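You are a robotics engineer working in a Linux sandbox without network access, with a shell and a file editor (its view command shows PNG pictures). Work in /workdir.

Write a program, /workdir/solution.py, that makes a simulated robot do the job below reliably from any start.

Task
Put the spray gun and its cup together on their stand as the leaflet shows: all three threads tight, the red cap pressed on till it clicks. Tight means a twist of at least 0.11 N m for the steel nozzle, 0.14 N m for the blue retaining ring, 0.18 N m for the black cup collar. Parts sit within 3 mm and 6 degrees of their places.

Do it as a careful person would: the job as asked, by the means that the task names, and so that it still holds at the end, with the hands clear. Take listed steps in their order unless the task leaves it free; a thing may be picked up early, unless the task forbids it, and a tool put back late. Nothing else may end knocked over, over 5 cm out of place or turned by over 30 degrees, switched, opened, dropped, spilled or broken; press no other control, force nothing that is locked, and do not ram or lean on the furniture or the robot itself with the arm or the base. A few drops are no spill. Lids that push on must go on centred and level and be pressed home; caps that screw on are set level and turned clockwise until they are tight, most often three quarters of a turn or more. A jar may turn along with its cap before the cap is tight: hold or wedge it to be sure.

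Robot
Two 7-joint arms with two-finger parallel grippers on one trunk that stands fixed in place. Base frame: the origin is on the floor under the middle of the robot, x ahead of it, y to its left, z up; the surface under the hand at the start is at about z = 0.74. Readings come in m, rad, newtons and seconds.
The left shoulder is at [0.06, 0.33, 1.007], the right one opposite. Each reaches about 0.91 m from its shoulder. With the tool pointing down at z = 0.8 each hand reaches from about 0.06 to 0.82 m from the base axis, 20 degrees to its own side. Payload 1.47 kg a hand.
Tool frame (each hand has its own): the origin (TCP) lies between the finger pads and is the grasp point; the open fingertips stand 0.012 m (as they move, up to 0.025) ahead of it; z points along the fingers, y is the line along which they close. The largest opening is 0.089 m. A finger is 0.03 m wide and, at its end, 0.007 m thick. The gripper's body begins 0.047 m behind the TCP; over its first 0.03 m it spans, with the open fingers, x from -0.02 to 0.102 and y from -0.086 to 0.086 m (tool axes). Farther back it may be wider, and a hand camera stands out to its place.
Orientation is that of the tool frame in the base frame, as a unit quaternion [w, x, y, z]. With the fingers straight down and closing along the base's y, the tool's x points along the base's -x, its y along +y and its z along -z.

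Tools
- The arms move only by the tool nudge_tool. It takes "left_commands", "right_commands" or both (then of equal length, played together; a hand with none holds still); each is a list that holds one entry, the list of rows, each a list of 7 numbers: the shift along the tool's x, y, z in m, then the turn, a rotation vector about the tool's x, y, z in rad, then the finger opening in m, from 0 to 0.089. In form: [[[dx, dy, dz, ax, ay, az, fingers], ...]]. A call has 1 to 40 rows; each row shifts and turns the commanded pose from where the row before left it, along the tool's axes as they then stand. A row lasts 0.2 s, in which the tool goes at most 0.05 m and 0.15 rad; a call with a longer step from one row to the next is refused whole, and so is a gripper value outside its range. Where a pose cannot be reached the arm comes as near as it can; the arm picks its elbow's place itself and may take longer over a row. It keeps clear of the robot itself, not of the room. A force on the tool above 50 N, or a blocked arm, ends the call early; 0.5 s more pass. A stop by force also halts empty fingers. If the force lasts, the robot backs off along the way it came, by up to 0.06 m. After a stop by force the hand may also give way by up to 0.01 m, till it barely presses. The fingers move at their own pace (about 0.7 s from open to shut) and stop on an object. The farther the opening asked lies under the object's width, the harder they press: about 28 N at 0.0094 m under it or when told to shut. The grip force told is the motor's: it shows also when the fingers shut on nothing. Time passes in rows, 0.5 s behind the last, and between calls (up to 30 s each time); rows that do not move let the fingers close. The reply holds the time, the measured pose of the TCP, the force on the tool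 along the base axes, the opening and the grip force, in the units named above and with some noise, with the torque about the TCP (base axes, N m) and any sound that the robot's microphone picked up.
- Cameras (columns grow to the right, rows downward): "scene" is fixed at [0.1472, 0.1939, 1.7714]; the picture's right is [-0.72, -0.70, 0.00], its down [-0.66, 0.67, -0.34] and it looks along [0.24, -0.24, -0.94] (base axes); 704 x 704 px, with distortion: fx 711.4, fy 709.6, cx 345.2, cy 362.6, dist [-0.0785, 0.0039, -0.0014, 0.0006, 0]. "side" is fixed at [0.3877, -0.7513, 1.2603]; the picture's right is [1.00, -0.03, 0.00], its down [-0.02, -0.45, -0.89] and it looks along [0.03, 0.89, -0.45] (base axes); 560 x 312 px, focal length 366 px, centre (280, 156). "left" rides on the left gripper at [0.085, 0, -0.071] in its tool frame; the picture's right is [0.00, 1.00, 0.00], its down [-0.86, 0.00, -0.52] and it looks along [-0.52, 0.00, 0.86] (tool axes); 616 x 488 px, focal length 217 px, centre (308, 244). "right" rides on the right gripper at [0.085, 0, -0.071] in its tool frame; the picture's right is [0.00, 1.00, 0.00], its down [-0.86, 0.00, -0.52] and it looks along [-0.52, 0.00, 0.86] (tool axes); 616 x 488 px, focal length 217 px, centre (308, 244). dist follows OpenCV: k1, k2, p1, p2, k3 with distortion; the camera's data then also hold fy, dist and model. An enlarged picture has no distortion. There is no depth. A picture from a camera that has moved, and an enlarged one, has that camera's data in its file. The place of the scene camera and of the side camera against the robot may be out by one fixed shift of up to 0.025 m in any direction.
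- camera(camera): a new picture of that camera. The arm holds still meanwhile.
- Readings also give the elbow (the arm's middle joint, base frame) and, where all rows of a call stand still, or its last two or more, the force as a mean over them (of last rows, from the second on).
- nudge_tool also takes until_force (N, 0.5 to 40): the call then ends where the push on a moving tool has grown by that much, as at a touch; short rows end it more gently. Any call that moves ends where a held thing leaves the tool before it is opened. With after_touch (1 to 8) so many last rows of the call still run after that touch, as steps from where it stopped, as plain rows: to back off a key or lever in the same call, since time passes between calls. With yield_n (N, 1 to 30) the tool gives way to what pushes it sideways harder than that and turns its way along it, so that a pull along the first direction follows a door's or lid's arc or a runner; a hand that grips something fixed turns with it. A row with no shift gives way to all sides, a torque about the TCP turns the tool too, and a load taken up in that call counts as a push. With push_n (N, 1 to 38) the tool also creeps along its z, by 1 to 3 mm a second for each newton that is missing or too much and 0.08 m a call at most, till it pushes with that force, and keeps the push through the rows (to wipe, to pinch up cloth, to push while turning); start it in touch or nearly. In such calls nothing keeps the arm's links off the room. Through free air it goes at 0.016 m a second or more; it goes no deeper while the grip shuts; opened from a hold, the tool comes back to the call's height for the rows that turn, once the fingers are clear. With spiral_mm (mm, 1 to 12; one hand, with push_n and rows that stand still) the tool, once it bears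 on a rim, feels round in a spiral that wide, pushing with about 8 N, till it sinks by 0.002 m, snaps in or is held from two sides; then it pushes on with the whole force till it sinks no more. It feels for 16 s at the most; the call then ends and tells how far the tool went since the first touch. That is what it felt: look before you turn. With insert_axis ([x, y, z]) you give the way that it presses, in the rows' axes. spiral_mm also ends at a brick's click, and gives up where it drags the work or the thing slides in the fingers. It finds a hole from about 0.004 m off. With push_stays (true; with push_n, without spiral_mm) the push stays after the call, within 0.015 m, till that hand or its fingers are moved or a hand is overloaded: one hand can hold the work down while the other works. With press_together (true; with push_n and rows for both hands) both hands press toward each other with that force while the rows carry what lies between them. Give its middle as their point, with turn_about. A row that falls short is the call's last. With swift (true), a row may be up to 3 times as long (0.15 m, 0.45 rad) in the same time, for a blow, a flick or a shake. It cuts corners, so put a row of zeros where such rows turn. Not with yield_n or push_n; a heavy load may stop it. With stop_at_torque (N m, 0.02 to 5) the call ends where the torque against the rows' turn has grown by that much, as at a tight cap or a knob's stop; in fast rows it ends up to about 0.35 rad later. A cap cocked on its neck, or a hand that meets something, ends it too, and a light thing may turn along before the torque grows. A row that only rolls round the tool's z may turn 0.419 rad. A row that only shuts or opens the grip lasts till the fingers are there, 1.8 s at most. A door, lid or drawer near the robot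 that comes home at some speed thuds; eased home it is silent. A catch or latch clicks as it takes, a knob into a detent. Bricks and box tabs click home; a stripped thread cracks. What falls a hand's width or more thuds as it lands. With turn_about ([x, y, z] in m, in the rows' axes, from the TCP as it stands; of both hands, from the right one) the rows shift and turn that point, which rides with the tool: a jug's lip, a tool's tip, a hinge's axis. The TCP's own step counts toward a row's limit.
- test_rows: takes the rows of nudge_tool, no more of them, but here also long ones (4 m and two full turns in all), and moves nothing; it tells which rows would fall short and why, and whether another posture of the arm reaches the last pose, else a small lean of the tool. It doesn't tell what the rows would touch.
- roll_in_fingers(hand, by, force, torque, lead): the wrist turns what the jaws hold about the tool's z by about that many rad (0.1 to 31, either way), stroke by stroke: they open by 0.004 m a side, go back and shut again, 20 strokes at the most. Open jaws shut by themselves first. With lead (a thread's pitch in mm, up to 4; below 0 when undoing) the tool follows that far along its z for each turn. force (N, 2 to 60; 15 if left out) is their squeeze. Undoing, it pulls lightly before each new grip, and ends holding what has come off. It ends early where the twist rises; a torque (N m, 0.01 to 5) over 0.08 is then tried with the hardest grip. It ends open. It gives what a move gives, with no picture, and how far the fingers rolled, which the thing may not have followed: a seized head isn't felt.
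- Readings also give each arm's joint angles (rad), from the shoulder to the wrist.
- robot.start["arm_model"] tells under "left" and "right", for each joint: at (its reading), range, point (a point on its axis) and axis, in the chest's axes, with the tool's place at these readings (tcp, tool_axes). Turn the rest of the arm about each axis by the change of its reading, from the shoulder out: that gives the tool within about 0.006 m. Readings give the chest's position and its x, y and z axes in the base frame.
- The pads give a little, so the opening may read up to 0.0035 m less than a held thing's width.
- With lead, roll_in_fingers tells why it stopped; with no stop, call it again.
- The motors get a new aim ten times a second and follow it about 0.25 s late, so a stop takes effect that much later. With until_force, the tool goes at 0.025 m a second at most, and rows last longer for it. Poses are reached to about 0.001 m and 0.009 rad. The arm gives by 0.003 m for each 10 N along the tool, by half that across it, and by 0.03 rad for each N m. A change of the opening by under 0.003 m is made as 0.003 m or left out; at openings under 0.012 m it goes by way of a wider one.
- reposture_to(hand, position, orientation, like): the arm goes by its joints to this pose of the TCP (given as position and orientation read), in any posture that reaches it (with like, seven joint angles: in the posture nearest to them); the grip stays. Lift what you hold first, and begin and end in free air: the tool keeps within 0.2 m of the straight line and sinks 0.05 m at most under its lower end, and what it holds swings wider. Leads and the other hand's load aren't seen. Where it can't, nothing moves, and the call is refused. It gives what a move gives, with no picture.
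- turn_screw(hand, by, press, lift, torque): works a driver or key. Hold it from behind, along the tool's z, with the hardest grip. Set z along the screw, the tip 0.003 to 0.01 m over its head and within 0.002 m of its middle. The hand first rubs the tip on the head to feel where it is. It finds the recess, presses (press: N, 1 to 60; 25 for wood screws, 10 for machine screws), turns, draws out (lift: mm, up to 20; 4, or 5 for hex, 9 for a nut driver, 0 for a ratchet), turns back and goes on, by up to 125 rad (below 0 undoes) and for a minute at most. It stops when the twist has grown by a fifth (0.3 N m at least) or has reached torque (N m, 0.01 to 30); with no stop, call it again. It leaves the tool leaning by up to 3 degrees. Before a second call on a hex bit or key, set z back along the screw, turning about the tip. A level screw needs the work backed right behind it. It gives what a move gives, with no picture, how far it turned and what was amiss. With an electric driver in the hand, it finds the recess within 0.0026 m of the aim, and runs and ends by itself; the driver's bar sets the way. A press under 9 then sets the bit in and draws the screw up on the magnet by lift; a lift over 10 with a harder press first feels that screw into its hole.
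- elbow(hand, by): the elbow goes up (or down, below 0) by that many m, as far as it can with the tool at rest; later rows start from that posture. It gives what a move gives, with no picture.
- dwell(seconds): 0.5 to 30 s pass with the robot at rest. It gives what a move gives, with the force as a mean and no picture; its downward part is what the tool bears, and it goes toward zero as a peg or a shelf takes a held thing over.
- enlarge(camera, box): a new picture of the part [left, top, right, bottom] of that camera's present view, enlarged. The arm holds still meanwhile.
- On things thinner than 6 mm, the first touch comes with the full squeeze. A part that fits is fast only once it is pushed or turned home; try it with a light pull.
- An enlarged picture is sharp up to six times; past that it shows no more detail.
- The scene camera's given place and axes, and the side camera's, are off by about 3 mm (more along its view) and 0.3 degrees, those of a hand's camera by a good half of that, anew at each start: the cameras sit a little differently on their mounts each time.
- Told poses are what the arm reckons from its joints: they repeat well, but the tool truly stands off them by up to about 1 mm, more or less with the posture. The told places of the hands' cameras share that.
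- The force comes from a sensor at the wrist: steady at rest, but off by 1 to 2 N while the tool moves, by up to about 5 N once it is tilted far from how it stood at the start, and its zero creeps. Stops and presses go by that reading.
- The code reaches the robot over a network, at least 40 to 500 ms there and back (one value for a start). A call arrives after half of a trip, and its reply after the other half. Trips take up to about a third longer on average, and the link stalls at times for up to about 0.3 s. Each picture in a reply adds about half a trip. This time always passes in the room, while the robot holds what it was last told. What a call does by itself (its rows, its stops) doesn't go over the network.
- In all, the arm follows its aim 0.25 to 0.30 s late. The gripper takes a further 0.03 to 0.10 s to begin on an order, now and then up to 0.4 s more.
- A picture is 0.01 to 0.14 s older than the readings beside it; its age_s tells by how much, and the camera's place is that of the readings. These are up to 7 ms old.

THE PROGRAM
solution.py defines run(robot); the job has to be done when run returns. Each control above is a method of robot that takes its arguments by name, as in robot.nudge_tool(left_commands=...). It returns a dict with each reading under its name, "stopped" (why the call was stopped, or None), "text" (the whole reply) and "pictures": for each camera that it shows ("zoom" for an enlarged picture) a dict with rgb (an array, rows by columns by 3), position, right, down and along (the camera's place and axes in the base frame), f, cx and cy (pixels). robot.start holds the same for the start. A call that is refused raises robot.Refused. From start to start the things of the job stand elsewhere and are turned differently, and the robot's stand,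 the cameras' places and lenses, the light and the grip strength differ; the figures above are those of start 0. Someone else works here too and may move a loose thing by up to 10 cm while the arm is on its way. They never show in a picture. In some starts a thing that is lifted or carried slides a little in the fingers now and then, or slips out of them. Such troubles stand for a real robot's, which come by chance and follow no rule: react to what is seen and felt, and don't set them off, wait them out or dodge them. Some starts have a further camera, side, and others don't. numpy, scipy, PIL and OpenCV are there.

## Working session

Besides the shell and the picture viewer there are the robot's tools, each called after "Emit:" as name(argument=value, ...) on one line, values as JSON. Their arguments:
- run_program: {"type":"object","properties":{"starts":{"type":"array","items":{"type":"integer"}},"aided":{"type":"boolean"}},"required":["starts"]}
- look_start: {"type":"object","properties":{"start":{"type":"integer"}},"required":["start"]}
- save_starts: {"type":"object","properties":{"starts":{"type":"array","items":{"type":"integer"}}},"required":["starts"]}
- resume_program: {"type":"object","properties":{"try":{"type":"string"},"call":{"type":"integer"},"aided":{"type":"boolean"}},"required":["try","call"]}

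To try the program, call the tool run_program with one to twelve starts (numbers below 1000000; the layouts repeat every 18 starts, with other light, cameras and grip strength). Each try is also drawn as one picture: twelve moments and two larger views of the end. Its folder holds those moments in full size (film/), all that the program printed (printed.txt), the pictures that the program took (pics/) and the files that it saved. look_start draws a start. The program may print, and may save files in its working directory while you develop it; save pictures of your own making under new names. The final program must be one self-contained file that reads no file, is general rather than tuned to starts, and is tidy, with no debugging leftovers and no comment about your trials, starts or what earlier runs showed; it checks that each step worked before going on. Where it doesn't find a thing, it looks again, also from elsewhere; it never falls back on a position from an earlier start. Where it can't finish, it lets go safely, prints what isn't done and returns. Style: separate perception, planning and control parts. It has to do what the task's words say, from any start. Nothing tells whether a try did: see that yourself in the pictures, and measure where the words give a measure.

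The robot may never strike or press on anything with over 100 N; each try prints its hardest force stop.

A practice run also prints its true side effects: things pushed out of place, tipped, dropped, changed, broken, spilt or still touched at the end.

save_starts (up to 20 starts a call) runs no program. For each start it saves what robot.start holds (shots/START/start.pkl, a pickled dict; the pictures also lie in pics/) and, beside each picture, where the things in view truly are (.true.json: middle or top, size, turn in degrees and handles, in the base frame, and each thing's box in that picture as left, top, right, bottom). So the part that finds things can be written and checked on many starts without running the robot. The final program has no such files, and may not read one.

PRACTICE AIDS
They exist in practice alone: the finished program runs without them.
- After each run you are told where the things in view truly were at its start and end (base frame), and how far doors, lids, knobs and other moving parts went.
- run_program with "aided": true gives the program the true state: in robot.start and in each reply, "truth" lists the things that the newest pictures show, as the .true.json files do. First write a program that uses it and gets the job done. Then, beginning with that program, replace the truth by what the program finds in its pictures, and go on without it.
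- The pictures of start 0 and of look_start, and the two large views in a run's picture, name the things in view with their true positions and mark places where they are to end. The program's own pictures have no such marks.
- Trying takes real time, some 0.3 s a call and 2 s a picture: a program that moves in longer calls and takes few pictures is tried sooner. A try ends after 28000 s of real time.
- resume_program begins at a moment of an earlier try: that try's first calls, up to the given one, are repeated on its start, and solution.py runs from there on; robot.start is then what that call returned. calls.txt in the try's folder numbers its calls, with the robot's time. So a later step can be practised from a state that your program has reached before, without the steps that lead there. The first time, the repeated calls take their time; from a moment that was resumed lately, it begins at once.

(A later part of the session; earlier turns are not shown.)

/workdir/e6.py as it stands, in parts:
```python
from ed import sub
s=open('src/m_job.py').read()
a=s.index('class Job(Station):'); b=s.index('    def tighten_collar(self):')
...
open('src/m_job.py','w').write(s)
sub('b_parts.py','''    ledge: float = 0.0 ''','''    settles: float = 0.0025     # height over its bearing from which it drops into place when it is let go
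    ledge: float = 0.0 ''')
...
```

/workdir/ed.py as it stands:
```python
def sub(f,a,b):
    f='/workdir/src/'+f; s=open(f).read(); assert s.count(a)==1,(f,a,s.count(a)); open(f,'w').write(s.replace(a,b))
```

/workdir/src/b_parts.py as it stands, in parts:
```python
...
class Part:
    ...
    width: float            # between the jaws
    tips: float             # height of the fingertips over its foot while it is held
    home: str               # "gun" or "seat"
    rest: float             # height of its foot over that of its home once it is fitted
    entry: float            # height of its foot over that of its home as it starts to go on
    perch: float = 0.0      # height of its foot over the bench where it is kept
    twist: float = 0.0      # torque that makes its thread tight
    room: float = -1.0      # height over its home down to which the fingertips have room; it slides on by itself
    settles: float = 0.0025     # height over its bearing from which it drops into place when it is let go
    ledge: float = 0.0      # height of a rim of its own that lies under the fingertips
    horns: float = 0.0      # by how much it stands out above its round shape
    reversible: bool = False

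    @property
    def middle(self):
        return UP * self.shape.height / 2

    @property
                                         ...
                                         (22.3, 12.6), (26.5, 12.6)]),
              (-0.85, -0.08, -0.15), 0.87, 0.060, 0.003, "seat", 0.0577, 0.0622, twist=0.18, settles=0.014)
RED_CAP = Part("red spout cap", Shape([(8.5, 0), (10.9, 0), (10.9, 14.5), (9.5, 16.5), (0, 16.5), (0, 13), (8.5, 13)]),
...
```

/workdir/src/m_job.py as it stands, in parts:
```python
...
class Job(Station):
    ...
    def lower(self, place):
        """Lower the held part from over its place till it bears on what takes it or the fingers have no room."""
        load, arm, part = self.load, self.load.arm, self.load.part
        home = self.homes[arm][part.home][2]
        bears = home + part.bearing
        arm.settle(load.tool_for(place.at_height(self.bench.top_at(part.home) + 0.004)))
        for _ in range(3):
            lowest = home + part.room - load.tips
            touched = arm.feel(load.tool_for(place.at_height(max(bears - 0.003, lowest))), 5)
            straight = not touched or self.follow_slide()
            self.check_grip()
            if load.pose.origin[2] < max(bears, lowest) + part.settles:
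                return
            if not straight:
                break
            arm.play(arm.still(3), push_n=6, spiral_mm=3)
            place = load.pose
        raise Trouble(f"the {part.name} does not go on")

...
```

```bash
cd /workdir && cat devlog.py build.sh mkresume.py && cat src/e_bench.py src/h_grasp.py
```

```text
import pickle, time, base64
np.set_printoptions(precision=2, suppress=True, linewidth=200)
NCALL = [0]; LINK = [None]
def mm(x): return np.round(np.asarray(x) * 1000, 1).tolist()
LOG = open('log.txt', 'w')
def log(*a): print('[%d]' % NCALL[0], *a, flush=True, file=LOG)
def dump(name, v):
    cv2.imwrite(name + '.jpg', np.ascontiguousarray(np.clip(v.rgb, 0, 255).astype('uint8')[:, :, ::-1]), [1, 97])
    pickle.dump(dict(pic={k: x for k, x in v.picture.items() if k != 'rgb'}, tool=(v.tool.origin, v.tool.axes), opening=v.opening, camera=(v.camera.origin, v.camera.axes), truth=LINK[0].readings.get('truth')), open(name + '.pkl', 'wb'))
_call = Link.call
TRACE = open('trace.txt', 'w')
def call(self, control, **k):
    LINK[0] = self
    r = _call(self, control, **k); NCALL[0] += 1
    t = r.get('text', ''); side = k.get('hand') or k.get('camera') or ('left' if 'left_commands' in k else 'right'); R = self.readings; side = 'left' if side == 'scene' else side
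    print(NCALL[0], R['clock'], control, side, mm(R[side + '_position']), 'w', R[side + '_gripper_width'], R[side + '_finger_force'], 'F', R[side + '_contact_force'], 'T', R[side + '_torque'], 'J', R[side + '_joint angles'], file=TRACE, flush=True)
    if control not in ('enlarge', 'nudge_tool', 'camera', 'elbow', 'reposture_to') or 'short' in t or r.get('stopped') and 'as much as was asked' not in r['stopped'] or 'heard' in t or 'spiral_mm' in k or 'push_n' in k:
        log('   ', control, side, '|', ' '.join(l for l in t.split('\n') if not l.startswith(('left_', 'right_', 'chest', 'truth', 'clock', 'left joints allow', 'right joints allow')))[:500], '| F', R[side + '_contact_force'])
    return r
Link.call = call
_enlarge = Arm.enlarge
def enlarge(self, c, w):
    v = _enlarge(self, c, w); v.name = 'v%03d' % NCALL[0]; dump(v.name, v); return v
Arm.enlarge = enlarge
def truth_of(part):
    for t in LINK[0].readings.get('truth', []):
        if t['name'] == part.name: return t
def tfoot(t): return np.r_[t['centre'][:2], t['foot_top_z'][0]]
_measure = measure_part
def measure_part(views, part, guess, *a):
    f = _measure(views, part, guess, *a); t = truth_of(part)
    log('  measure', part.name, views[-1].name, None if f is None else (mm(f.pose.origin), 'shift', mm(f.pose.origin - guess.origin), round(f.support, 2)), 'true', t and (mm(tfoot(t) - (f.pose if f else guess).origin), t['tilt']))
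    return f
_cal = calibrate
def calibrate(*a):
    r = _cal(*a); log('calibrate', r and (mm(r[0]), mm(r[1]))); return r
_plan = plan_grasp
def plan_grasp(part, foot, home, ob, *a, **k):
    g = _plan(part, foot, home, ob, *a, **k)
    if a[2] and not g: return g
    log('plan', part.name, mm(foot), g and '%s roll %.1f lean %d aside %d room %d' % (g.reach.side, g.reach.roll_of(g.holding(foot)), np.degrees(g.lean) + .5, g.aside * 1000, min(99, 1000 * g.room(foot, nearby(ob, foot, foot[2] + (g.tips - .002 if g.tips < 0 else .002))))), 't', LINK[0].readings['clock'])
    return g
def save_state(job, name, **more):
    b = job.bench
    P = lambda p: p and (p.origin, p.axes)
    pickle.dump(dict(call=NCALL[0], stand=P(b.stand), loose={k.name: P(v) for k, v in b.loose.items()}, fitted=[k.name for k in b.fitted], block=P(b.block),
        sheets=[s.astype('f4') for s in b.sheets], clutter=b.clutter.astype('f4'), first=b.first_tints.astype('f2'), homes=[job.homes[a] for a in job.arms], err=[a.mount_error for a in job.arms],
        asked=[a.asked_opening for a in job.arms], start={k: v for k, v in job.link.start.items() if k in ('arm_model', 'chest position')},
        lens=[{k: v for k, v in a.lens.items() if k != 'rgb'} for a in job.arms], cam=[P(a.camera_in_tool) for a in job.arms], more=more), open('state_%s.pkl' % name, 'wb'))
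    log('state', name)
def load_job(robot, blob):
    import zlib
    s = pickle.loads(zlib.decompress(base64.b64decode(blob))); N = {p.name: p for p in LEAFLET_ORDER}
    class R:
        Refused = robot.Refused
        start = {**robot.start, **s['start'], 'pictures': {side: {**s['lens'][i], 'rgb': np.zeros((488, 616, 3), 'uint8')} for i, side in enumerate(('left', 'right'))}}
        def __getattr__(self, k): return getattr(robot, k)
    job = Job(R()); NCALL[0] = s['call']; LINK[0] = job.link
    for i, a in enumerate(job.arms):
        a.mount_error, a.asked_opening, a.camera_in_tool = s['err'][i], s['asked'][i], Pose(*s['cam'][i]); job.homes[a] = s['homes'][i]
    b = job.bench = Bench(Pose(*s['stand'])); b.loose = {N[k]: Pose(*v) for k, v in s['loose'].items()}; b.fitted = [N[k] for k in s['fitted']]
    b.block = s['block'] and Pose(*s['block']); b.sheets, b.clutter, b.first_tints = s['sheets'], s['clutter'], s['first'].astype('f4')
    return job, s['more']
_slide = Marks.slide
def slide(self, view):
    r = _slide(self, view); L = JOB[0].load; t = truth_of(L.part)
    log('  in hand', L.part.name, view.name, 'w', L.arm.opening, 'slide %.1f match %.2f' % (r[0] * 1000, r[1]), 'true', t and (mm(L.arm.pose.inward(tfoot(t)) - L.gripped.origin), t['tilt']))
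    return r
Marks.slide = slide
JOB = [None]; _init = Job.__init__
def init(self, robot):
    JOB[0] = self; _init(self, robot)
Job.__init__ = init
_height = height_on_axis
def height_on_axis(view, part, place, others):
    r = _height(view, part, place, others); t = truth_of(part)
    log('  fitted', part.name, view.name, 'rise %.1f support %.2f' % (r[0] * 1000, r[1]), 'true', t and (mm(tfoot(t) - place.origin), t['tilt'], t['yaw']), *([truth_of(AIR_CAP) and truth_of(AIR_CAP)['yaw']] if part is RING else []))
    return r
_lower = Job.lower
def lower(self, place):
    try: _lower(self, place)
    finally:
        if self.load: log('  lowered', mm(self.load.pose.origin - self.homes[self.load.arm][self.load.part.home]), 'F', self.load.arm.reading('contact_force'))
Job.lower = lower
_install = Job.install
def install(self, part):
    if part in self.bench.fitted: return
    save_state(self, part.name.split()[-2] + '_' + part.name.split()[-1]); _install(self, part)
Job.install = install
_tighten = Job.tighten_collar
def tighten_collar(self):
    save_state(self, 'tighten'); _tighten(self)
Job.tighten_collar = tighten_collar
_survey = Bench.survey
def survey(self, overviews, parts):
    _survey(self, overviews, parts)
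    log('survey: missing', [p.name for p in parts if p not in self.loose], 'sheets', len(self.sheets), 'clutter', len(self.clutter), 'block', self.block is not None)
Bench.survey = survey
_anyhow = fit_anyhow
def fit_anyhow(views, part, point, reach, others):
    p = _anyhow(views, part, point, reach, others); t = truth_of(part)
    if p is None: log('  anyhow none', part.name, *[v.name for v in views], 'at', mm(point), 'true', t and (mm(t['centre']), t['tilt'])); return None
    f = Fit(p, 0)
    log('  anyhow', part.name, *[v.name for v in views], 'at', mm(point), 'score %.2f sup %.2f tilt %d' % (f.support, support(views, part.shape, f.pose, others), np.degrees(np.arccos(np.clip(f.pose.axes[2, 2], -1, 1)))), 'mid', mm(f.pose.outward(part.middle)), 'true', t and (mm(t['centre'] - f.pose.outward(part.middle + UP * part.horns / 2)), t['tilt']))
    return p
_pinch = plan_pinch
def plan_pinch(part, pose, ob, reaches, steepest):
    t = time.process_time(); r = _pinch(part, pose, ob, reaches, steepest)
    pickle.dump((part.name, pose.origin, pose.axes, ob.astype('f4')), open('pinch_%d.pkl' % NCALL[0], 'wb'))
    if r: rel = plan_release(part, r[2].held, r[2].width, steepest)
    log('  pinch', r and '%s roll %.1f lean %d slope %d w %.1f bite %.1f cost %.1f release %d stands %s' % (r[0].side, r[0].roll_of(r[1]), np.degrees(r[1].tilt), np.degrees(np.arcsin(r[1].axes[2, 1])), 1000 * r[2].width, 6 / (r[2].cost - rel.cost), r[2].cost, np.degrees(rel.lean), rel.stands), r and mm(r[1].origin), 'cpu %d' % (time.process_time() - t))
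    return r
_draw = plan_drawing_out
def plan_drawing_out(*a):
    r = _draw(*a); log('  draw out', r and (r[0].side, mm(r[1].origin), 'lean', np.degrees(r[1].tilt), mm(r[2]))); return r
_down = plan_setting_down
def plan_setting_down(part, held, release, spot, ob, reach, present):
    r = _down(part, held, release, spot, ob, reach, present)
    if r: log('  spot', mm(spot), 'roll %.1f lean %d' % (reach.roll_of(r), np.degrees(release.lean)))
    return r
_aside = Station.set_aside
def set_aside(self):
    L = self.load; v = L.look(); t = truth_of(L.part); log('  held', v.name, 'w', L.arm.opening, 'true', t and (mm(L.arm.pose.inward(t['centre']) - L.held.outward(L.part.middle + UP * L.part.horns / 2)), t['tilt']))
    _aside(self); v = L.arm.look_at(L.pose.origin * [1, 1, 0] + UP * BENCH, 0.06); t = truth_of(L.part)
    log('  set aside', v.name, mm(L.pose.origin), L.arm.reading('joint angles'), 'true', t and (mm(t['centre']), t['tilt']))
Station.set_aside = set_aside
_horn = horn_heading
def horn_heading(views, cap):
    r = _horn(views, cap); t = truth_of(AIR_CAP); log('  horns %.1f' % np.degrees(r), 'true', t and t['yaw'], 'stand %.1f' % np.degrees(JOB[0].bench.stand_heading)); return r
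_print = print
def print(*a, **k):
    if 'file' in k: return _print(*a, **k)
    log('PRINT', *a); _print('[%d]' % NCALL[0], *a, **k)
_stroke = Job.collar_stroke
def collar_stroke(self, turner, holder, grips):
    play = turner.play; tw = []
    def p(rows, **k):
        r = play(rows, **k); tw.append((turner.twist, holder.twist)); return r
    turner.play = p
    try: r = _stroke(self, turner, holder, grips)
    finally: del turner.play
    log('  stroke', tw, 'F', turner.reading('contact_force'), holder.reading('contact_force'), holder.reading('joint angles'))
    return r
Job.collar_stroke = collar_stroke
if 'BLOB' in globals():
    _Job = Job
    def run(robot):
        job, more = load_job(robot, BLOB); job.map_bench = lambda: None
        if 'experiment' in globals(): return experiment(job)
        try: job.assemble()
        except Trouble as trouble: print('Giving up', trouble)
        job.retire()
#!/bin/bash
# build.sh [dev files...] : joins src into solution.py
cd /workdir; cat src/[a-y]_*.py "$@" > solution.py; python3 -m py_compile solution.py && wc -l solution.py
import sys,pickle,zlib,base64,glob
f=glob.glob(f'/workdir/runs/{sys.argv[1]}*/state_*{sys.argv[2]}.pkl')[0];b=open(f,'rb').read()
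open('/workdir/blob.py','w').write('\nBLOB = %r\n'%base64.b64encode(zlib.compress(b)).decode())
print(f,'call',pickle.loads(b)['call'])


# =============================================================================
# What is known of the bench
# =============================================================================

class Bench:
    """Where the stand, the parts and everything else that may be in the way are."""

    def __init__(self, stand):
        self.stand = stand
        self.loose = {}
        self.fitted = []
        self.block = None
        self.sheets, self.clutter = [], np.zeros((0, 3))
        self.grid = self.tints = self.first_tints = None
        self.searched = {part: [] for part in LEAFLET_ORDER}        # places where a close look did not show a part

    @property
    def stand_heading(self):
        return np.arctan2(*self.stand.axes[1::-1, 0])

    def home(self, name):
        return self.stand.outward([0, 0, NECK] if name == "gun" else [SEAT_FROM_GUN, 0, PLATE])

    def place_of(self, part):
        return Pose(self.home(part.home) + UP * part.rest)

    def is_on_stand(self, part):
        """Is the part fitted, or does it at least sit over its place?"""
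        over = part in self.loose and norm((self.loose[part].origin - self.home(part.home))[:2]) < 0.005
        return over or part in self.fitted

    def solids(self, without=None):
        """The round things, as (shape, pose) pairs."""
        return ([(GUN_HEAD, Pose(self.home("gun"))), (CUP_SEAT, Pose(self.home("seat")))]
                + [(part.shape, self.place_of(part)) for part in self.fitted if part is not without]
                + [(part.shape, pose) for part, pose in self.loose.items() if part is not without])

    def solids_near(self, point, without=None, distance=0.09):
        return [(shape, pose) for shape, pose in self.solids(without) if norm((pose.origin - point)[:2]) < distance]

    def bodies(self, without=None):
        """The stand and the parts as convex bodies, the stand's plate first."""
        return ([self.stand.outward(box_points(box)) for box in STAND_BOXES]
                + [pose.outward(shape.rims()) for shape, pose in self.solids(without)])

    def obstacles(self, without=None):
        """Points on top of all that stands on the bench."""
        low = [self.clutter]
        if self.block:
            beside = (np.abs(self.block.inward(self.clutter)[:, :2] - [-0.050, 0]) > [0.085, 0.03]).any(axis=1)
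            low = [self.clutter[beside]] + [self.block.outward(box_points(box)) for box in BLOCK_BOXES]
        return np.concatenate(self.bodies(without) + self.sheets + low)

    def surface_at(self, point):
        """The height of the bench, the stand's plate or the parts block at a point."""
        tops = [high[2] for frame, boxes in ((self.stand, STAND_BOXES[:1]), (self.block, BLOCK_BOXES)) if frame
                for low, high in boxes if ((low < frame.inward(point)) & (frame.inward(point) < high))[:2].all()]
        return max(tops, default=BENCH)

    def top_at(self, home):
        """The height of what has been put together at the gun or in the seat."""
        return max(pose.origin[2] + shape.height for shape, pose in self.solids_near(self.home(home), distance=2 * MM))

    def survey(self, overviews, parts):
        """Find these parts and all else that stands about; a hidden part keeps its last place."""
        last_seen = {part: self.loose.pop(part) for part in parts if part in self.loose
                     and all(rated(view, part, self.loose[part]).support < 0.7 for view in overviews)}
        self.sheets = find_sheets(overviews, self.stand, self.bodies())
        printed = [sheet * [1, 1, 0] + UP * BENCH for sheet in self.sheets]
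        missing = [part for part in parts if part not in self.loose]
        found = find_parts(overviews, missing, self.stand, self.bodies()[1:] + printed, self.ruled_out)
        self.loose.update({**last_seen, **found})
        self.clutter = find_clutter(overviews, self.stand, self.bodies())
        tall = [body for body in self.bodies() if body[:, 2].max() > PLATE + 0.015]
        low = [pose.outward(part.shape.rims()) for part, pose in self.loose.items()]
        self.grid, self.tints = bench_tints(overviews, self.stand, tall + low + printed)
        if self.first_tints is None:
            self.first_tints = self.tints
        if NEEDLE in self.loose and GASKET in self.loose:
            way = self.loose[GASKET].origin - self.loose[NEEDLE].origin
            if abs(norm(way[:2]) - NEEDLE_FROM_GASKET) < 0.008:
                self.block = Pose(self.loose[GASKET].origin * [1, 1, 0], turn(UP * np.arctan2(way[1], way[0])))

    def ruled_out(self, part, point):
        return any(norm((point - place)[:2]) < 0.012 for place in self.searched[part])

    def places_to_search(self, part, last_place):
        """The likeliest places where something has turned up that may be a lost part, and then its last place."""
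        places = new_things(self.grid, self.tints, self.first_tints, part, last_place)
        places = sorted(places, key=lambda place: self.ruled_out(part, place))[:3]
        return places + [last_place] * (not self.ruled_out(part, last_place))

    def heights_for(self, part, foot):
        """The heights at which a part may stand that is seen about at a foot."""
        surface = self.surface_at(foot)
        return {surface, foot[2], BENCH + part.perch} if part.perch else {surface, max(foot[2], surface)}

    def standing(self, part, point):
        """The pose of a part that stands with its foot about at a point."""
        level = min(self.surface_at(point), BENCH + part.perch, key=lambda z: abs(z - point[2]))
        return Pose(point).at_height(level if abs(level - point[2]) < 3 * MM else point[2])

    def forget_clutter(self, point, radius):
        self.clutter = self.clutter[norm((self.clutter - point)[:, :2]) > radius]


# =============================================================================
# Planning: how to take a part and how to put it down
# =============================================================================

TRAVEL = 0.932          # nothing that is carried hangs lower than this
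FINGER_GAP = 0.005
PAD_HALF_WIDTH = 0.015
SQUEEZE = 0.006         # by which the fingers are asked to close on a part
ROLLS = np.linspace(Reach.ROLL_MARGIN, 2 * np.pi - Reach.ROLL_MARGIN, 25)


def clearance(tool, boxes, obstacles):
    """The least distance of the obstacles from boxes that are brought in along the tool's axis."""
    points = tool.inward(obstacles)[:, None]
    outside = np.maximum(np.maximum(boxes[:, 0] - [0, 0, 1] - points, points - boxes[:, 1]), 0)
    return float(norm(outside).min(initial=1.0))


def nearby(obstacles, point, above):
    """The obstacles that a hand working at a point could meet."""
    distance, height = norm((obstacles - point)[:, :2]), obstacles[:, 2] - point[2]
    return obstacles[(obstacles[:, 2] > above) & (distance < np.clip(0.075 + 3 * height, 0.075, 0.2))]


@dataclass
class Grasp:
    """A hand's way to a part that stands upright: from the gate by the near pose to the pose that holds it."""

    reach: Reach
    axes: np.ndarray
    aside: float            # of the part's axis from the middle of the pads
    part: Part
    tips: float             # height of the fingertips over the part's foot

    @property
    def lean(self):
        return Pose(np.zeros(3), self.axes).tilt

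    @property
    def opening(self):
        return self.part.width + 2 * FINGER_GAP

    @property
    def pad_height(self):
        """Height of the pads' ends over the foot, at the part's axis; their low corners must clear what is below."""
        slope = self.axes[2, 0]
        return max(self.tips, min(self.tips, self.part.ledge) + self.aside * slope + PAD_HALF_WIDTH * abs(slope))

    def holding(self, foot):
        in_hand = [self.aside, 0, fingertip_lead(self.part.width)]
        return Pose(foot + UP * self.pad_height - self.axes @ in_hand, self.axes)

    def near(self, foot):
        rise = self.part.shape.height - self.tips + 0.016
        return self.holding(foot).shifted(-self.axes[:, 2] * rise)

    def gate(self, foot):
        rise = (TRAVEL - foot[2]) / np.cos(self.lean)
        return self.reach.drawn_in(self.holding(foot).shifted(-self.axes[:, 2] * rise))

    def room(self, foot, obstacles):
        """How far the hand, and the part on its way up, stay from the obstacles."""
        hand = np.concatenate([hand_boxes(self.opening), hand_boxes(self.part.width)[:2]])
        near, gate = self.near(foot), self.gate(foot)
        gaps = [clearance(self.holding(foot), hand, obstacles)]
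        if self.lean > 0 or norm((gate.origin - near.origin)[:2]) > MM:
            load = self.holding(foot).inward(foot) + np.array([[-1, -1, -1], [1, 1, 0]]) * self.part.shape.radius
            gaps += [clearance(near.shifted(share * (gate.origin - near.origin)), np.append(hand, [load], 0), obstacles)
                     for share in (0.2, 0.4, 0.6)]
        return min(gaps)


def plan_grasp(part, foot, home, obstacles, reaches, rolls, upright_only=False):
    """The best way to take a part that stands at a foot; None if there is none.

    Best is an upright hand that also reaches the part's home, then room to spare, then little turning of the wrist.
    """
    perched = part.perch > 0 and abs(foot[2] - BENCH - part.perch) < MM
    tips = part.tips if perched else max(part.tips, -0.4 * MM)
    obstacles = nearby(obstacles, foot, foot[2] + (tips - 2 * MM if tips < -MM else 2 * MM))
    serves = [reach.spare(reach.pose(home + UP * (part.entry + part.tips + 0.045), np.pi)) > 0 for reach in reaches]
    best, least = None, np.inf
    for lean in np.radians([0] if upright_only else [0, 7, -7, 14, -14, 21, -21, 28, -28]):
        for aside in (0, 0.005, -0.005, -0.012 * np.sign(lean))[:4 if lean else 1 if part.twist else 3]:
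            for reach, present, served in zip(reaches, rolls, serves):
                for roll in ROLLS if served or not upright_only else ():
                    upright = reach.pose(foot, roll).axes
                    grasp = Grasp(reach, turn(upright[:, 1] * lean) @ upright, aside, part, tips)
                    cost = (6 * (lean != 0 or not served) + 8 * abs(lean) + 200 * abs(aside)
                            + 0.15 * abs(roll - present) + 6 * norm((foot - reach.shoulder)[:2]))
                    if cost + 1.5 >= least or grasp.pad_height > part.grip_top - 1.6 * MM:
                        continue
                    if min(reach.spare(grasp.holding(foot)), reach.spare(grasp.near(foot))) < 0:
                        continue
                    room = grasp.room(foot, obstacles)
                    cost += 0.03 / np.clip(room, MM / 10, 0.02)
                    if room > 2.5 * MM and cost < least:
                        best, least = grasp, cost
    return best


def plan_placing(part, held, foot, obstacles, reach, present, rise, sweep=0.0, headings=np.arange(0, 6.28, 0.2)):
    """The pose in which to bring a part (held at a pose in the hand) down by a rise to a foot; None if there is none.

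    The hand must also be free to turn it on, clockwise, through a sweep.
    """
    obstacles = nearby(obstacles[norm((obstacles - foot)[:, :2]) > 0.033], foot, foot[2])
    hand, best, least = hand_boxes(part.width + 2 * FINGER_GAP), None, np.inf
    for angle in headings:
        poses = [Pose(foot, turn(UP * (angle - more))) for more in np.arange(0, sweep + 0.1, 0.2)]
        tools = [pose * held.inverse() for pose in poses]
        roll = reach.roll_of(tools[0])
        if ROLLS[0] <= roll <= ROLLS[-1] - sweep and reach.spare(tools[0].shifted(UP * rise)) > 0:
            room = min(clearance(tool, hand, obstacles) for tool in tools)
            cost = 0.15 * abs(roll - present) + 0.03 / np.clip(room, MM / 10, 0.02) + 5 * tools[0].tilt
            if room > 2.5 * MM and cost < least:
                best, least = poses[0], cost
    return best


def free_spots(part, bench, reach):
    """Places on the bench that an arm reaches with an upright hand, the roomiest first."""
    spots = bench.stand.outward(grid_over(BENCH_TOP + [[0.06], [-0.06]], 0.02, BENCH)).reshape(-1, 3)
    spots = spots[(norm((spots - reach.shoulder)[:, :2]) < 0.68) & (spots[:, 0] > 0.32)]
    room = cKDTree(bench.obstacles(part)[:, :2]).query(spots[:, :2])[0] - part.size
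    order = np.argsort(0.05 * norm(spots - bench.home(part.home)) - np.minimum(room, 0.05))
    return spots[order][room[order] > 0.015]


def plan_cup_hold(stand, seat):
    """The hand's pose that holds the cup by its wall: across the stand, from the robot's side, nearly level."""
    across = stand.axes[:, 1] * np.sign(stand.axes[:, 1] @ seat)
    upright = tool_axes(np.arctan2(across[1], across[0]))
    axes = turn(upright[:, 1] * np.radians(70)) @ upright
    return Pose(seat + UP * 0.034 - axes[:, 2] * 0.017, axes)


def plan_collar_hold(cup_hold, collar, turned):
    """The other hand's pose on the collar, leaning away from the hand at the cup and turned clockwise by an angle."""
    upright = tool_axes(heading_and_lean(cup_hold.axes)[0] - turned)
    axes = turn(upright[:, 1] * np.radians(-15)) @ upright
    return Pose(collar + UP * (COLLAR.tips + 0.003) - axes[:, 2] * fingertip_lead(COLLAR.width), axes)
```

```bash
cd /workdir && python3 - <<'E'
from ed import sub
sub('b_parts.py', "    settles: float = 0.0025     # height over its bearing from which it drops into place when it is let go\n", "    settle: float = 0.0025  # height over its bearing from which it drops into place when it is let go\n")
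sub('b_parts.py', "settles=0.014", "settle=0.014")
sub('m_job.py', "part.settles", "part.settle")
E
./build.sh devlog.py
```

```text
2381 solution.py
```

Emit:
run_program(starts=[212,213,214,215,216,217,225,218], aided=true)

```text
start 212: the program ran to its end; ended at 870 s after 424 calls; force stops 0; side effects: none; picture: runs/041_start212/film.png
truly, at the start (base frame, m): needle spring middle [0.641, 0.08, 0.752], turned -120.0 degrees; paint needle middle [0.378, 0.199, 0.775], turned -69.0 degrees; white gasket middle [0.397, 0.148, 0.757], turned -69.0 degrees; black baffle ring middle [0.398, -0.152, 0.744], turned 128.0 degrees; brass air cap middle [0.524, -0.15, 0.758], turned -99.0 degrees; grey outer cup middle [0.487, 0.309, 0.772], turned -79.0 degrees; white cup liner middle [0.613, 0.208, 0.769], turned 119.0 degrees; green strainer middle [0.423, 0.403, 0.751], turned 104.0 degrees; yellow cup lid middle [0.544, 0.441, 0.758], turned 164.0 degrees; steel nozzle middle [0.573, -0.171, 0.752], turned 112.0 degrees; blue retaining ring middle [0.498, -0.084, 0.753], turned -179.0 degrees; black cup collar middle [0.609, 0.314, 0.748], turned 4.0 degrees; red spout cap middle [0.353, -0.094, 0.748], turned -130.0 degrees; parts block middle [0.379, 0.195, 0.748], turned -69.0 degrees
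truly, at the end (base frame, m): paint needle middle [0.52, 0.105, 0.867], turned -67.0 degrees; white gasket middle [0.52, 0.105, 0.867], turned -70.0 degrees; black baffle ring middle [0.52, 0.106, 0.873], turned 139.0 degrees; brass air cap middle [0.52, 0.105, 0.896], turned -89.0 degrees; grey outer cup middle [0.52, 0.21, 0.78], turned -167.0 degrees; white cup liner middle [0.52, 0.21, 0.785], turned -55.0 degrees; green strainer middle [0.52, 0.21, 0.819], turned -94.0 degrees; yellow cup lid middle [0.52, 0.21, 0.834], turned -33.0 degrees; steel nozzle middle [0.52, 0.105, 0.89], turned 111.0 degrees; blue retaining ring middle [0.52, 0.105, 0.873], turned -167.0 degrees; black cup collar middle [0.52, 0.21, 0.814], turned -15.0 degrees; red spout cap middle [0.52, 0.21, 0.853], turned -83.0 degrees; green thumb nut middle [0.523, -0.424, 0.748], turned 90.0 degrees; white mailer right inner wall middle [0.437, 0.569, 0.741], turned to 0.0 degrees (shut 90.0, open 0.0); white mailer right wall top middle [0.437, 0.598, 0.741], turned to 0.0 degrees (shut 90.0, open 0.0); parts block middle [0.379, 0.195, 0.748], turned -69.0 degrees
truly, parts that move: white mailer right inner wall turns from 90 (shut) to 0 (open) degrees: 0 at the start, 0 to 0 on the way, 0 at the end; white mailer right wall top turns from 90 (shut) to 0 (open) degrees: 0 at the start, 0 to 0 on the way, 0 at the end
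[424] The gun and its cup are assembled.

start 213: the program ran to its end; ended at 1048 s after 503 calls; force stops 0; side effects: none; picture: runs/041_start213/film.png
truly, at the start (base frame, m): needle spring middle [0.494, 0.365, 0.752], turned 79.0 degrees; paint needle middle [0.461, 0.128, 0.775], turned -87.0 degrees; white gasket middle [0.464, 0.073, 0.757], turned -87.0 degrees; black baffle ring middle [0.432, 0.394, 0.744], turned -7.0 degrees; brass air cap middle [0.458, -0.032, 0.758], turned -68.0 degrees; grey outer cup middle [0.45, 0.28, 0.772], turned 23.0 degrees; white cup liner middle [0.615, 0.349, 0.769], turned -21.0 degrees; green strainer middle [0.374, 0.033, 0.751], turned -115.0 degrees; yellow cup lid middle [0.612, -0.086, 0.758], turned 6.0 degrees; steel nozzle middle [0.656, 0.005, 0.752], turned -91.0 degrees; blue retaining ring middle [0.443, -0.17, 0.753], turned 78.0 degrees; black cup collar middle [0.706, 0.355, 0.748], turned 94.0 degrees; red spout cap middle [0.531, -0.134, 0.748], turned -75.0 degrees; parts block middle [0.461, 0.123, 0.748], turned -87.0 degrees
truly, at the end (base frame, m): needle spring middle [0.57, 0.105, 0.826], turned 64.0 degrees; paint needle middle [0.57, 0.105, 0.867], turned -81.0 degrees; white gasket middle [0.57, 0.105, 0.867], turned -76.0 degrees; black baffle ring middle [0.57, 0.105, 0.873], turned -27.0 degrees; brass air cap middle [0.57, 0.105, 0.896], turned -90.0 degrees; grey outer cup middle [0.57, 0.211, 0.78], turned -166.0 degrees; white cup liner middle [0.57, 0.21, 0.785], turned 113.0 degrees; green strainer middle [0.57, 0.21, 0.819], turned 81.0 degrees; yellow cup lid middle [0.57, 0.211, 0.834], turned -177.0 degrees; steel nozzle middle [0.57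, 0.105, 0.89], turned -91.0 degrees; blue retaining ring middle [0.57, 0.105, 0.873], turned 101.0 degrees; black cup collar middle [0.57, 0.211, 0.814], turned 35.0 degrees; red spout cap middle [0.57, 0.211, 0.853], turned -30.0 degrees; white mailer right inner wall middle [0.487, 0.569, 0.741], turned to 0.0 degrees (shut 90.0, open 0.0); white mailer right front ear middle [0.408, 0.633, 0.741], turned to -0.0 degrees (shut 90.0, open 0.0); green thumb nut middle [0.573, -0.424, 0.748], turned 90.0 degrees
truly, parts that move: white mailer right inner wall turns from 90 (shut) to 0 (open) degrees: 0 at the start, 0 to 0 on the way, 0 at the end; white mailer right front ear turns from 90 (shut) to 0 (open) degrees: -0 at the start, -0 to -0 on the way, -0 at the end; white mailer right wall top turns from 90 (shut) to 0 (open) degrees: 0 at the start, 0 to 0 on the way, 0 at the end; white mailer right outer wall turns from 90 (shut) to 0 (open) degrees: -0 at the start, -0 to -0 on the way, -0 at the end; white mailer right lid wing turns from 90 (shut) to 0 (open) degrees: 0 at the start, 0 to 0 on the way, 0 at the end
[80] Trying again: the paint needle has shifted in the fingers.
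[312] Trying again: the green strainer is not where it was.
[503] The gun and its cup are assembled.

start 214: the program ran to its end; ended at 890 s after 437 calls; force stops 0; side effects: none; picture: runs/041_start214/film.png
truly, at the start (base frame, m): needle spring middle [0.412, 0.008, 0.752], turned 60.0 degrees; paint needle middle [0.47, 0.077, 0.775], turned -102.0 degrees; white gasket middle [0.459, 0.023, 0.757], turned -102.0 degrees; black baffle ring middle [0.492, -0.17, 0.744], turned 16.0 degrees; brass air cap middle [0.502, -0.254, 0.758], turned 163.0 degrees; grey outer cup middle [0.638, 0.208, 0.772], turned 17.0 degrees; white cup liner middle [0.601, 0.35, 0.769], turned 169.0 degrees; green strainer middle [0.388, 0.272, 0.751], turned 81.0 degrees; yellow cup lid middle [0.379, 0.116, 0.758], turned 36.0 degrees; steel nozzle middle [0.651, -0.191, 0.752], turned 130.0 degrees; blue retaining ring middle [0.694, -0.084, 0.753], turned -30.0 degrees; black cup collar middle [0.715, 0.033, 0.748], turned -7.0 degrees; red spout cap middle [0.653, -0.023, 0.748], turned 46.0 degrees; parts block middle [0.469, 0.072, 0.748], turned -102.0 degrees
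truly, at the end (base frame, m): needle spring middle [0.57, 0.005, 0.826], turned 44.0 degrees; paint needle middle [0.57, 0.005, 0.867], turned -112.0 degrees; white gasket middle [0.569, 0.005, 0.867], turned -91.0 degrees; black baffle ring middle [0.57, 0.005, 0.873], turned 28.0 degrees; brass air cap middle [0.57, 0.005, 0.896], turned -90.0 degrees; grey outer cup middle [0.569, 0.11, 0.78], turned -37.0 degrees; white cup liner middle [0.57, 0.11, 0.785], turned -34.0 degrees; green strainer middle [0.57, 0.109, 0.819], turned -108.0 degrees; yellow cup lid middle [0.57, 0.11, 0.834], turned -120.0 degrees; steel nozzle middle [0.57, 0.005, 0.89], turned 143.0 degrees; blue retaining ring middle [0.57, 0.005, 0.873], turned -18.0 degrees; black cup collar middle [0.569, 0.11, 0.814], turned -25.0 degrees; red spout cap middle [0.57, 0.11, 0.853], turned 57.0 degrees; white mailer right front ear middle [0.408, 0.533, 0.741], turned to -0.0 degrees (shut 90.0, open 0.0); white mailer right inner wall middle [0.487, 0.469, 0.741], turned to 0.0 degrees (shut 90.0, open 0.0); white mailer right wall top middle [0.487, 0.498, 0.741], turned to 0.0 degrees (shut 90.0, open 0.0)
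truly, parts that move: white mailer right front ear turns from 90 (shut) to 0 (open) degrees: -0 at the start, -0 to -0 on the way, -0 at the end; white mailer right inner wall turns from 90 (shut) to 0 (open) degrees: 0 at the start, 0 to 0 on the way, 0 at the end; white mailer right wall top turns from 90 (shut) to 0 (open) degrees: 0 at the start, 0 to 0 on the way, 0 at the end; white mailer right back ear turns from 90 (shut) to 0 (open) degrees: 0 at the start, 0 to 0 on the way, 0 at the end
[437] The gun and its cup are assembled.

start 215: the program ran to its end; ended at 978 s after 448 calls; force stops 0; side effects: none; picture: runs/041_start215/film.png
truly, at the start (base frame, m): needle spring middle [0.438, -0.071, 0.752], turned 154.0 degrees; paint needle middle [0.367, 0.024, 0.775], turned -90.0 degrees; white gasket middle [0.367, -0.031, 0.757], turned -90.0 degrees; black baffle ring middle [0.452, 0.204, 0.744], turned -89.0 degrees; brass air cap middle [0.446, -0.159, 0.758], turned -156.0 degrees; grey outer cup middle [0.634, -0.046, 0.772], turned 24.0 degrees; white cup liner middle [0.507, 0.27, 0.769], turned -72.0 degrees; green strainer middle [0.401, 0.302, 0.751], turned -158.0 degrees; yellow cup lid middle [0.61, 0.246, 0.758], turned -118.0 degrees; steel nozzle middle [0.617, -0.19, 0.752], turned 82.0 degrees; blue retaining ring middle [0.545, -0.184, 0.753], turned -71.0 degrees; black cup collar middle [0.606, 0.156, 0.748], turned 112.0 degrees; red spout cap middle [0.368, -0.243, 0.748], turned 29.0 degrees; parts block middle [0.367, 0.019, 0.748], turned -90.0 degrees; orange brush box middle [0.585, 0.425, 0.748], turned -6.0 degrees; white mailer right inner wall middle [0.437, 0.469, 0.741], turned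 to 0.0 degrees (shut 90.0, open 0.0)
truly, at the end (base frame, m): needle spring middle [0.52, 0.005, 0.826], turned 166.0 degrees; paint needle middle [0.52, 0.005, 0.867], turned -81.0 degrees; white gasket middle [0.519, 0.005, 0.867], turned -91.0 degrees; black baffle ring middle [0.52, 0.005, 0.873], turned -106.0 degrees; brass air cap middle [0.52, 0.006, 0.896], turned -90.0 degrees; grey outer cup middle [0.52, 0.111, 0.78], turned -129.0 degrees; white cup liner middle [0.521, 0.111, 0.785], turned 158.0 degrees; green strainer middle [0.521, 0.11, 0.819], turned 21.0 degrees; yellow cup lid middle [0.521, 0.11, 0.834], turned 61.0 degrees; steel nozzle middle [0.52, 0.005, 0.89], turned 90.0 degrees; blue retaining ring middle [0.52, 0.005, 0.873], turned -47.0 degrees; black cup collar middle [0.52, 0.111, 0.814], turned 31.0 degrees; red spout cap middle [0.521, 0.11, 0.853], turned 52.0 degrees; white mailer right front ear middle [0.358, 0.533, 0.741], turned to -0.0 degrees (shut 90.0, open 0.0); white mailer right inner wall middle [0.437, 0.469, 0.741], turned to 0.0 degrees (shut 90.0, open 0.0); white mailer right wall top middle [0.437, 0.498, 0.741], turned to 0.0 degrees (shut 90.0, open 0.0)
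truly, parts that move: white mailer right inner wall turns from 90 (shut) to 0 (open) degrees: 0 at the start, 0 to 0 on the way, 0 at the end; white mailer right front ear turns from 90 (shut) to 0 (open) degrees: -0 at the start, -0 to -0 on the way, -0 at the end; white mailer right wall top turns from 90 (shut) to 0 (open) degrees: 0 at the start, 0 to 0 on the way, 0 at the end; white mailer right lid wing turns from 90 (shut) to 0 (open) degrees: 0 at the start, 0 to 0 on the way, 0 at the end
[134] Trying again: the steel nozzle is not where it was.
[448] The gun and its cup are assembled.

start 216: the program ran to its end; ended at 923 s after 433 calls; force stops 0; side effects: none; picture: runs/041_start216/film.png
truly, at the start (base frame, m): needle spring middle [0.427, 0.088, 0.752], turned -104.0 degrees; paint needle middle [0.393, -0.004, 0.775], turned -119.0 degrees; white gasket middle [0.367, -0.052, 0.757], turned -119.0 degrees; black baffle ring middle [0.401, -0.244, 0.744], turned 102.0 degrees; brass air cap middle [0.448, -0.179, 0.758], turned 33.0 degrees; grey outer cup middle [0.344, 0.193, 0.772], turned 19.0 degrees; white cup liner middle [0.519, 0.297, 0.769], turned 87.0 degrees; green strainer middle [0.431, 0.207, 0.751], turned -112.0 degrees; yellow cup lid middle [0.377, 0.347, 0.758], turned -87.0 degrees; steel nozzle middle [0.305, 0.014, 0.752], turned 163.0 degrees; blue retaining ring middle [0.649, -0.053, 0.753], turned -92.0 degrees; black cup collar middle [0.618, 0.176, 0.748], turned 78.0 degrees; red spout cap middle [0.645, -0.176, 0.748], turned -102.0 degrees; parts block middle [0.391, -0.009, 0.748], turned -119.0 degrees; orange brush box middle [0.585, 0.425, 0.748], turned -6.0 degrees; white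 mailer right inner wall middle [0.437, 0.469, 0.741], turned to 0.0 degrees (shut 90.0, open 0.0)
truly, at the end (base frame, m): needle spring middle [0.52, 0.005, 0.826], turned -130.0 degrees; paint needle middle [0.52, 0.005, 0.867], turned -112.0 degrees; white gasket middle [0.52, 0.005, 0.867], turned -96.0 degrees; black baffle ring middle [0.52, 0.006, 0.873], turned 124.0 degrees; brass air cap middle [0.52, 0.006, 0.896], turned 90.0 degrees; grey outer cup middle [0.52, 0.111, 0.78], turned -1.0 degrees; white cup liner middle [0.52, 0.111, 0.785], turned -101.0 degrees; green strainer middle [0.521, 0.111, 0.819], turned 75.0 degrees; yellow cup lid middle [0.52, 0.111, 0.834], turned 77.0 degrees; steel nozzle middle [0.52, 0.005, 0.89], turned 162.0 degrees; blue retaining ring middle [0.52, 0.005, 0.873], turned -89.0 degrees; black cup collar middle [0.52, 0.111, 0.814], turned -18.0 degrees; red spout cap middle [0.52, 0.111, 0.853], turned -63.0 degrees; white mailer right inner wall middle [0.437, 0.469, 0.741], turned to 0.0 degrees (shut 90.0, open 0.0); white mailer right front ear middle [0.358, 0.533, 0.741], turned to -0.0 degrees (shut 90.0, open 0.0); white mailer right wall top middle [0.437, 0.498, 0.741], turned to 0.0 degrees (shut 90.0, open 0.0)
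truly, parts that move: white mailer right inner wall turns from 90 (shut) to 0 (open) degrees: 0 at the start, 0 to 0 on the way, 0 at the end; white mailer right front ear turns from 90 (shut) to 0 (open) degrees: -0 at the start, -0 to -0 on the way, -0 at the end; white mailer right wall top turns from 90 (shut) to 0 (open) degrees: 0 at the start, 0 to 0 on the way, 0 at the end
[433] The gun and its cup are assembled.

start 217: the program ran to its end; ended at 983 s after 434 calls; force stops 0; side effects: none; picture: runs/041_start217/film.png
truly, at the start (base frame, m): needle spring middle [0.607, -0.034, 0.752], turned -60.0 degrees; paint needle middle [0.362, 0.073, 0.775], turned -64.0 degrees; white gasket middle [0.386, 0.024, 0.757], turned -64.0 degrees; black baffle ring middle [0.647, -0.04, 0.744], turned 170.0 degrees; brass air cap middle [0.414, -0.087, 0.758], turned -107.0 degrees; grey outer cup middle [0.586, 0.244, 0.772], turned -90.0 degrees; white cup liner middle [0.612, 0.038, 0.769], turned -123.0 degrees; green strainer middle [0.446, 0.266, 0.751], turned 111.0 degrees; yellow cup lid middle [0.352, 0.244, 0.758], turned -92.0 degrees; steel nozzle middle [0.43, -0.22, 0.752], turned 3.0 degrees; blue retaining ring middle [0.522, -0.128, 0.753], turned 11.0 degrees; black cup collar middle [0.623, 0.152, 0.748], turned 72.0 degrees; red spout cap middle [0.622, -0.213, 0.748], turned -161.0 degrees; parts block middle [0.364, 0.069, 0.748], turned -64.0 degrees; green thumb nut middle [0.523, -0.474, 0.748], turned 90.0 degrees; steel washer middle [0.59, -0.472, 0.757], turned 90.0 degrees
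truly, at the end (base frame, m): needle spring middle [0.52, 0.056, 0.826], turned -58.0 degrees; paint needle middle [0.52, 0.055, 0.867], turned -53.0 degrees; white gasket middle [0.52, 0.055, 0.867], turned -52.0 degrees; black baffle ring middle [0.52, 0.055, 0.873], turned -168.0 degrees; brass air cap middle [0.52, 0.056, 0.896], turned -90.0 degrees; grey outer cup middle [0.52, 0.161, 0.78], turned 104.0 degrees; white cup liner middle [0.52, 0.161, 0.785], turned 95.0 degrees; green strainer middle [0.521, 0.16, 0.819], turned -70.0 degrees; yellow cup lid middle [0.52, 0.161, 0.834], turned 93.0 degrees; steel nozzle middle [0.52, 0.055, 0.89], turned 15.0 degrees; blue retaining ring middle [0.52, 0.055, 0.873], turned 23.0 degrees; black cup collar middle [0.52, 0.161, 0.814], turned -14.0 degrees; red spout cap middle [0.521, 0.161, 0.855], turned -126.0 degrees; white mailer right inner wall middle [0.437, 0.519, 0.741], turned to 0.0 degrees (shut 90.0, open 0.0); white mailer right front ear middle [0.358, 0.583, 0.741], turned to -0.0 degrees (shut 90.0, open 0.0); white mailer right wall top middle [0.437, 0.548, 0.741], turned to 0.0 degrees (shut 90.0, open 0.0)
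truly, parts that move: white mailer right inner wall turns from 90 (shut) to 0 (open) degrees: 0 at the start, 0 to 0 on the way, 0 at the end; white mailer right front ear turns from 90 (shut) to 0 (open) degrees: -0 at the start, -0 to -0 on the way, -0 at the end; white mailer right wall top turns from 90 (shut) to 0 (open) degrees: 0 at the start, 0 to 0 on the way, 0 at the end
[434] The gun and its cup are assembled.

start 225: the program ran to its end; ended at 898 s after 439 calls; force stops 0; side effects: none; picture: runs/041_start225/film.png
truly, at the start (base frame, m): needle spring middle [0.445, -0.344, 0.752], turned -125.0 degrees; paint needle middle [0.44, -0.07, 0.775], turned -96.0 degrees; white gasket middle [0.435, -0.124, 0.757], turned -96.0 degrees; black baffle ring middle [0.712, -0.277, 0.744], turned -44.0 degrees; brass air cap middle [0.377, -0.102, 0.758], turned -102.0 degrees; grey outer cup middle [0.669, 0.033, 0.772], turned 171.0 degrees; white cup liner middle [0.64, 0.174, 0.769], turned 20.0 degrees; green strainer middle [0.463, 0.227, 0.751], turned 70.0 degrees; yellow cup lid middle [0.445, 0.112, 0.758], turned 22.0 degrees; steel nozzle middle [0.428, -0.246, 0.752], turned 123.0 degrees; blue retaining ring middle [0.529, -0.307, 0.753], turned -136.0 degrees; black cup collar middle [0.661, -0.134, 0.748], turned -170.0 degrees; red spout cap middle [0.51, -0.106, 0.748], turned -115.0 degrees; parts block middle [0.44, -0.075, 0.748], turned -96.0 degrees; orange brush box middle [0.635, 0.375, 0.748], turned -6.0 degrees
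truly, at the end (base frame, m): needle spring middle [0.57, -0.045, 0.826], turned -107.0 degrees; paint needle middle [0.57, -0.045, 0.867], turned -107.0 degrees; white gasket middle [0.57, -0.044, 0.867], turned -95.0 degrees; black baffle ring middle [0.57, -0.045, 0.873], turned -23.0 degrees; brass air cap middle [0.57, -0.045, 0.896], turned -91.0 degrees; grey outer cup middle [0.57, 0.061, 0.78], turned 58.0 degrees; white cup liner middle [0.57, 0.061, 0.785], turned 178.0 degrees; green strainer middle [0.571, 0.061, 0.819], turned -116.0 degrees; yellow cup lid middle [0.57, 0.06, 0.834], turned -149.0 degrees; steel nozzle middle [0.57, -0.045, 0.89], turned 127.0 degrees; blue retaining ring middle [0.57, -0.045, 0.873], turned -114.0 degrees; black cup collar middle [0.57, 0.061, 0.814], turned 162.0 degrees; red spout cap middle [0.57, 0.06, 0.853], turned -113.0 degrees; white mailer right front ear middle [0.408, 0.483, 0.741], turned to -0.0 degrees (shut 90.0, open 0.0); white mailer right inner wall middle [0.487, 0.419, 0.741], turned to 0.0 degrees (shut 90.0, open 0.0); white mailer right wall top middle [0.487, 0.448, 0.741], turned to 0.0 degrees (shut 90.0, open 0.0)
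truly, parts that move: white mailer right front ear turns from 90 (shut) to 0 (open) degrees: -0 at the start, -0 to -0 on the way, -0 at the end; white mailer right inner wall turns from 90 (shut) to 0 (open) degrees: 0 at the start, 0 to 0 on the way, 0 at the end; white mailer right wall top turns from 90 (shut) to 0 (open) degrees: 0 at the start, 0 to 0 on the way, 0 at the end
[200] Trying again: the fingers did not close on the blue retaining ring.
[439] The gun and its cup are assembled.

start 218: the program ran to its end; ended at 1077 s after 513 calls; force stops 0; side effects: none; picture: runs/041_start218/film.png
truly, at the start (base frame, m): needle spring middle [0.325, 0.122, 0.752], turned 162.0 degrees; paint needle middle [0.401, 0.026, 0.775], turned -87.0 degrees; white gasket middle [0.403, -0.028, 0.757], turned -87.0 degrees; black baffle ring middle [0.612, -0.118, 0.744], turned 122.0 degrees; brass air cap middle [0.388, -0.263, 0.758], turned -123.0 degrees; grey outer cup middle [0.627, 0.311, 0.772], turned -177.0 degrees; white cup liner middle [0.385, 0.156, 0.769], turned -160.0 degrees; green strainer middle [0.431, 0.287, 0.751], turned -159.0 degrees; yellow cup lid middle [0.381, -0.143, 0.758], turned -170.0 degrees; steel nozzle middle [0.455, -0.139, 0.752], turned 128.0 degrees; blue retaining ring middle [0.649, 0.066, 0.753], turned -148.0 degrees; black cup collar middle [0.645, 0.154, 0.748], turned -12.0 degrees; red spout cap middle [0.572, -0.207, 0.748], turned -100.0 degrees; parts block middle [0.401, 0.021, 0.748], turned -87.0 degrees
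truly, at the end (base frame, m): paint needle middle [0.52, 0.005, 0.867], turned -83.0 degrees; white gasket middle [0.52, 0.005, 0.867], turned -80.0 degrees; black baffle ring middle [0.52, 0.006, 0.873], turned 59.0 degrees; brass air cap middle [0.52, 0.005, 0.896], turned -88.0 degrees; grey outer cup middle [0.52, 0.11, 0.78], turned 149.0 degrees; white cup liner middle [0.52, 0.111, 0.785], turned 25.0 degrees; green strainer middle [0.52, 0.111, 0.819], turned 16.0 degrees; yellow cup lid middle [0.52, 0.111, 0.834], turned 28.0 degrees; steel nozzle middle [0.52, 0.005, 0.89], turned 131.0 degrees; blue retaining ring middle [0.52, 0.005, 0.873], turned -162.0 degrees; black cup collar middle [0.52, 0.11, 0.814], turned 156.0 degrees; red spout cap middle [0.52, 0.111, 0.853], turned -58.0 degrees; white mailer right front ear middle [0.358, 0.533, 0.741], turned to -0.0 degrees (shut 90.0, open 0.0); white mailer right inner wall middle [0.437, 0.469, 0.741], turned to 0.0 degrees (shut 90.0, open 0.0); white mailer right wall top middle [0.437, 0.498, 0.741], turned to 0.0 degrees (shut 90.0, open 0.0); white mailer right outer wall middle [0.437, 0.527, 0.741], turned to -0.0 degrees (shut 90.0, open 0.0)
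truly, parts that move: white mailer right front ear turns from 90 (shut) to 0 (open) degrees: -0 at the start, -0 to -0 on the way, -0 at the end; white mailer right inner wall turns from 90 (shut) to 0 (open) degrees: 0 at the start, 0 to 0 on the way, 0 at the end; white mailer right wall top turns from 90 (shut) to 0 (open) degrees: 0 at the start, 0 to 0 on the way, 0 at the end; white mailer right lid wing turns from 90 (shut) to 0 (open) degrees: 0 at the start, 0 to 0 on the way, 0 at the end; white mailer right outer wall turns from 90 (shut) to 0 (open) degrees: -0 at the start, -0 to -0 on the way, -0 at the end
[124] Trying again: the right arm was stopped: stopped in row 5 (right hand): the held thing left the tool; the commanded pose is now the measured one.
[513] The gun and its cup are assembled.
```

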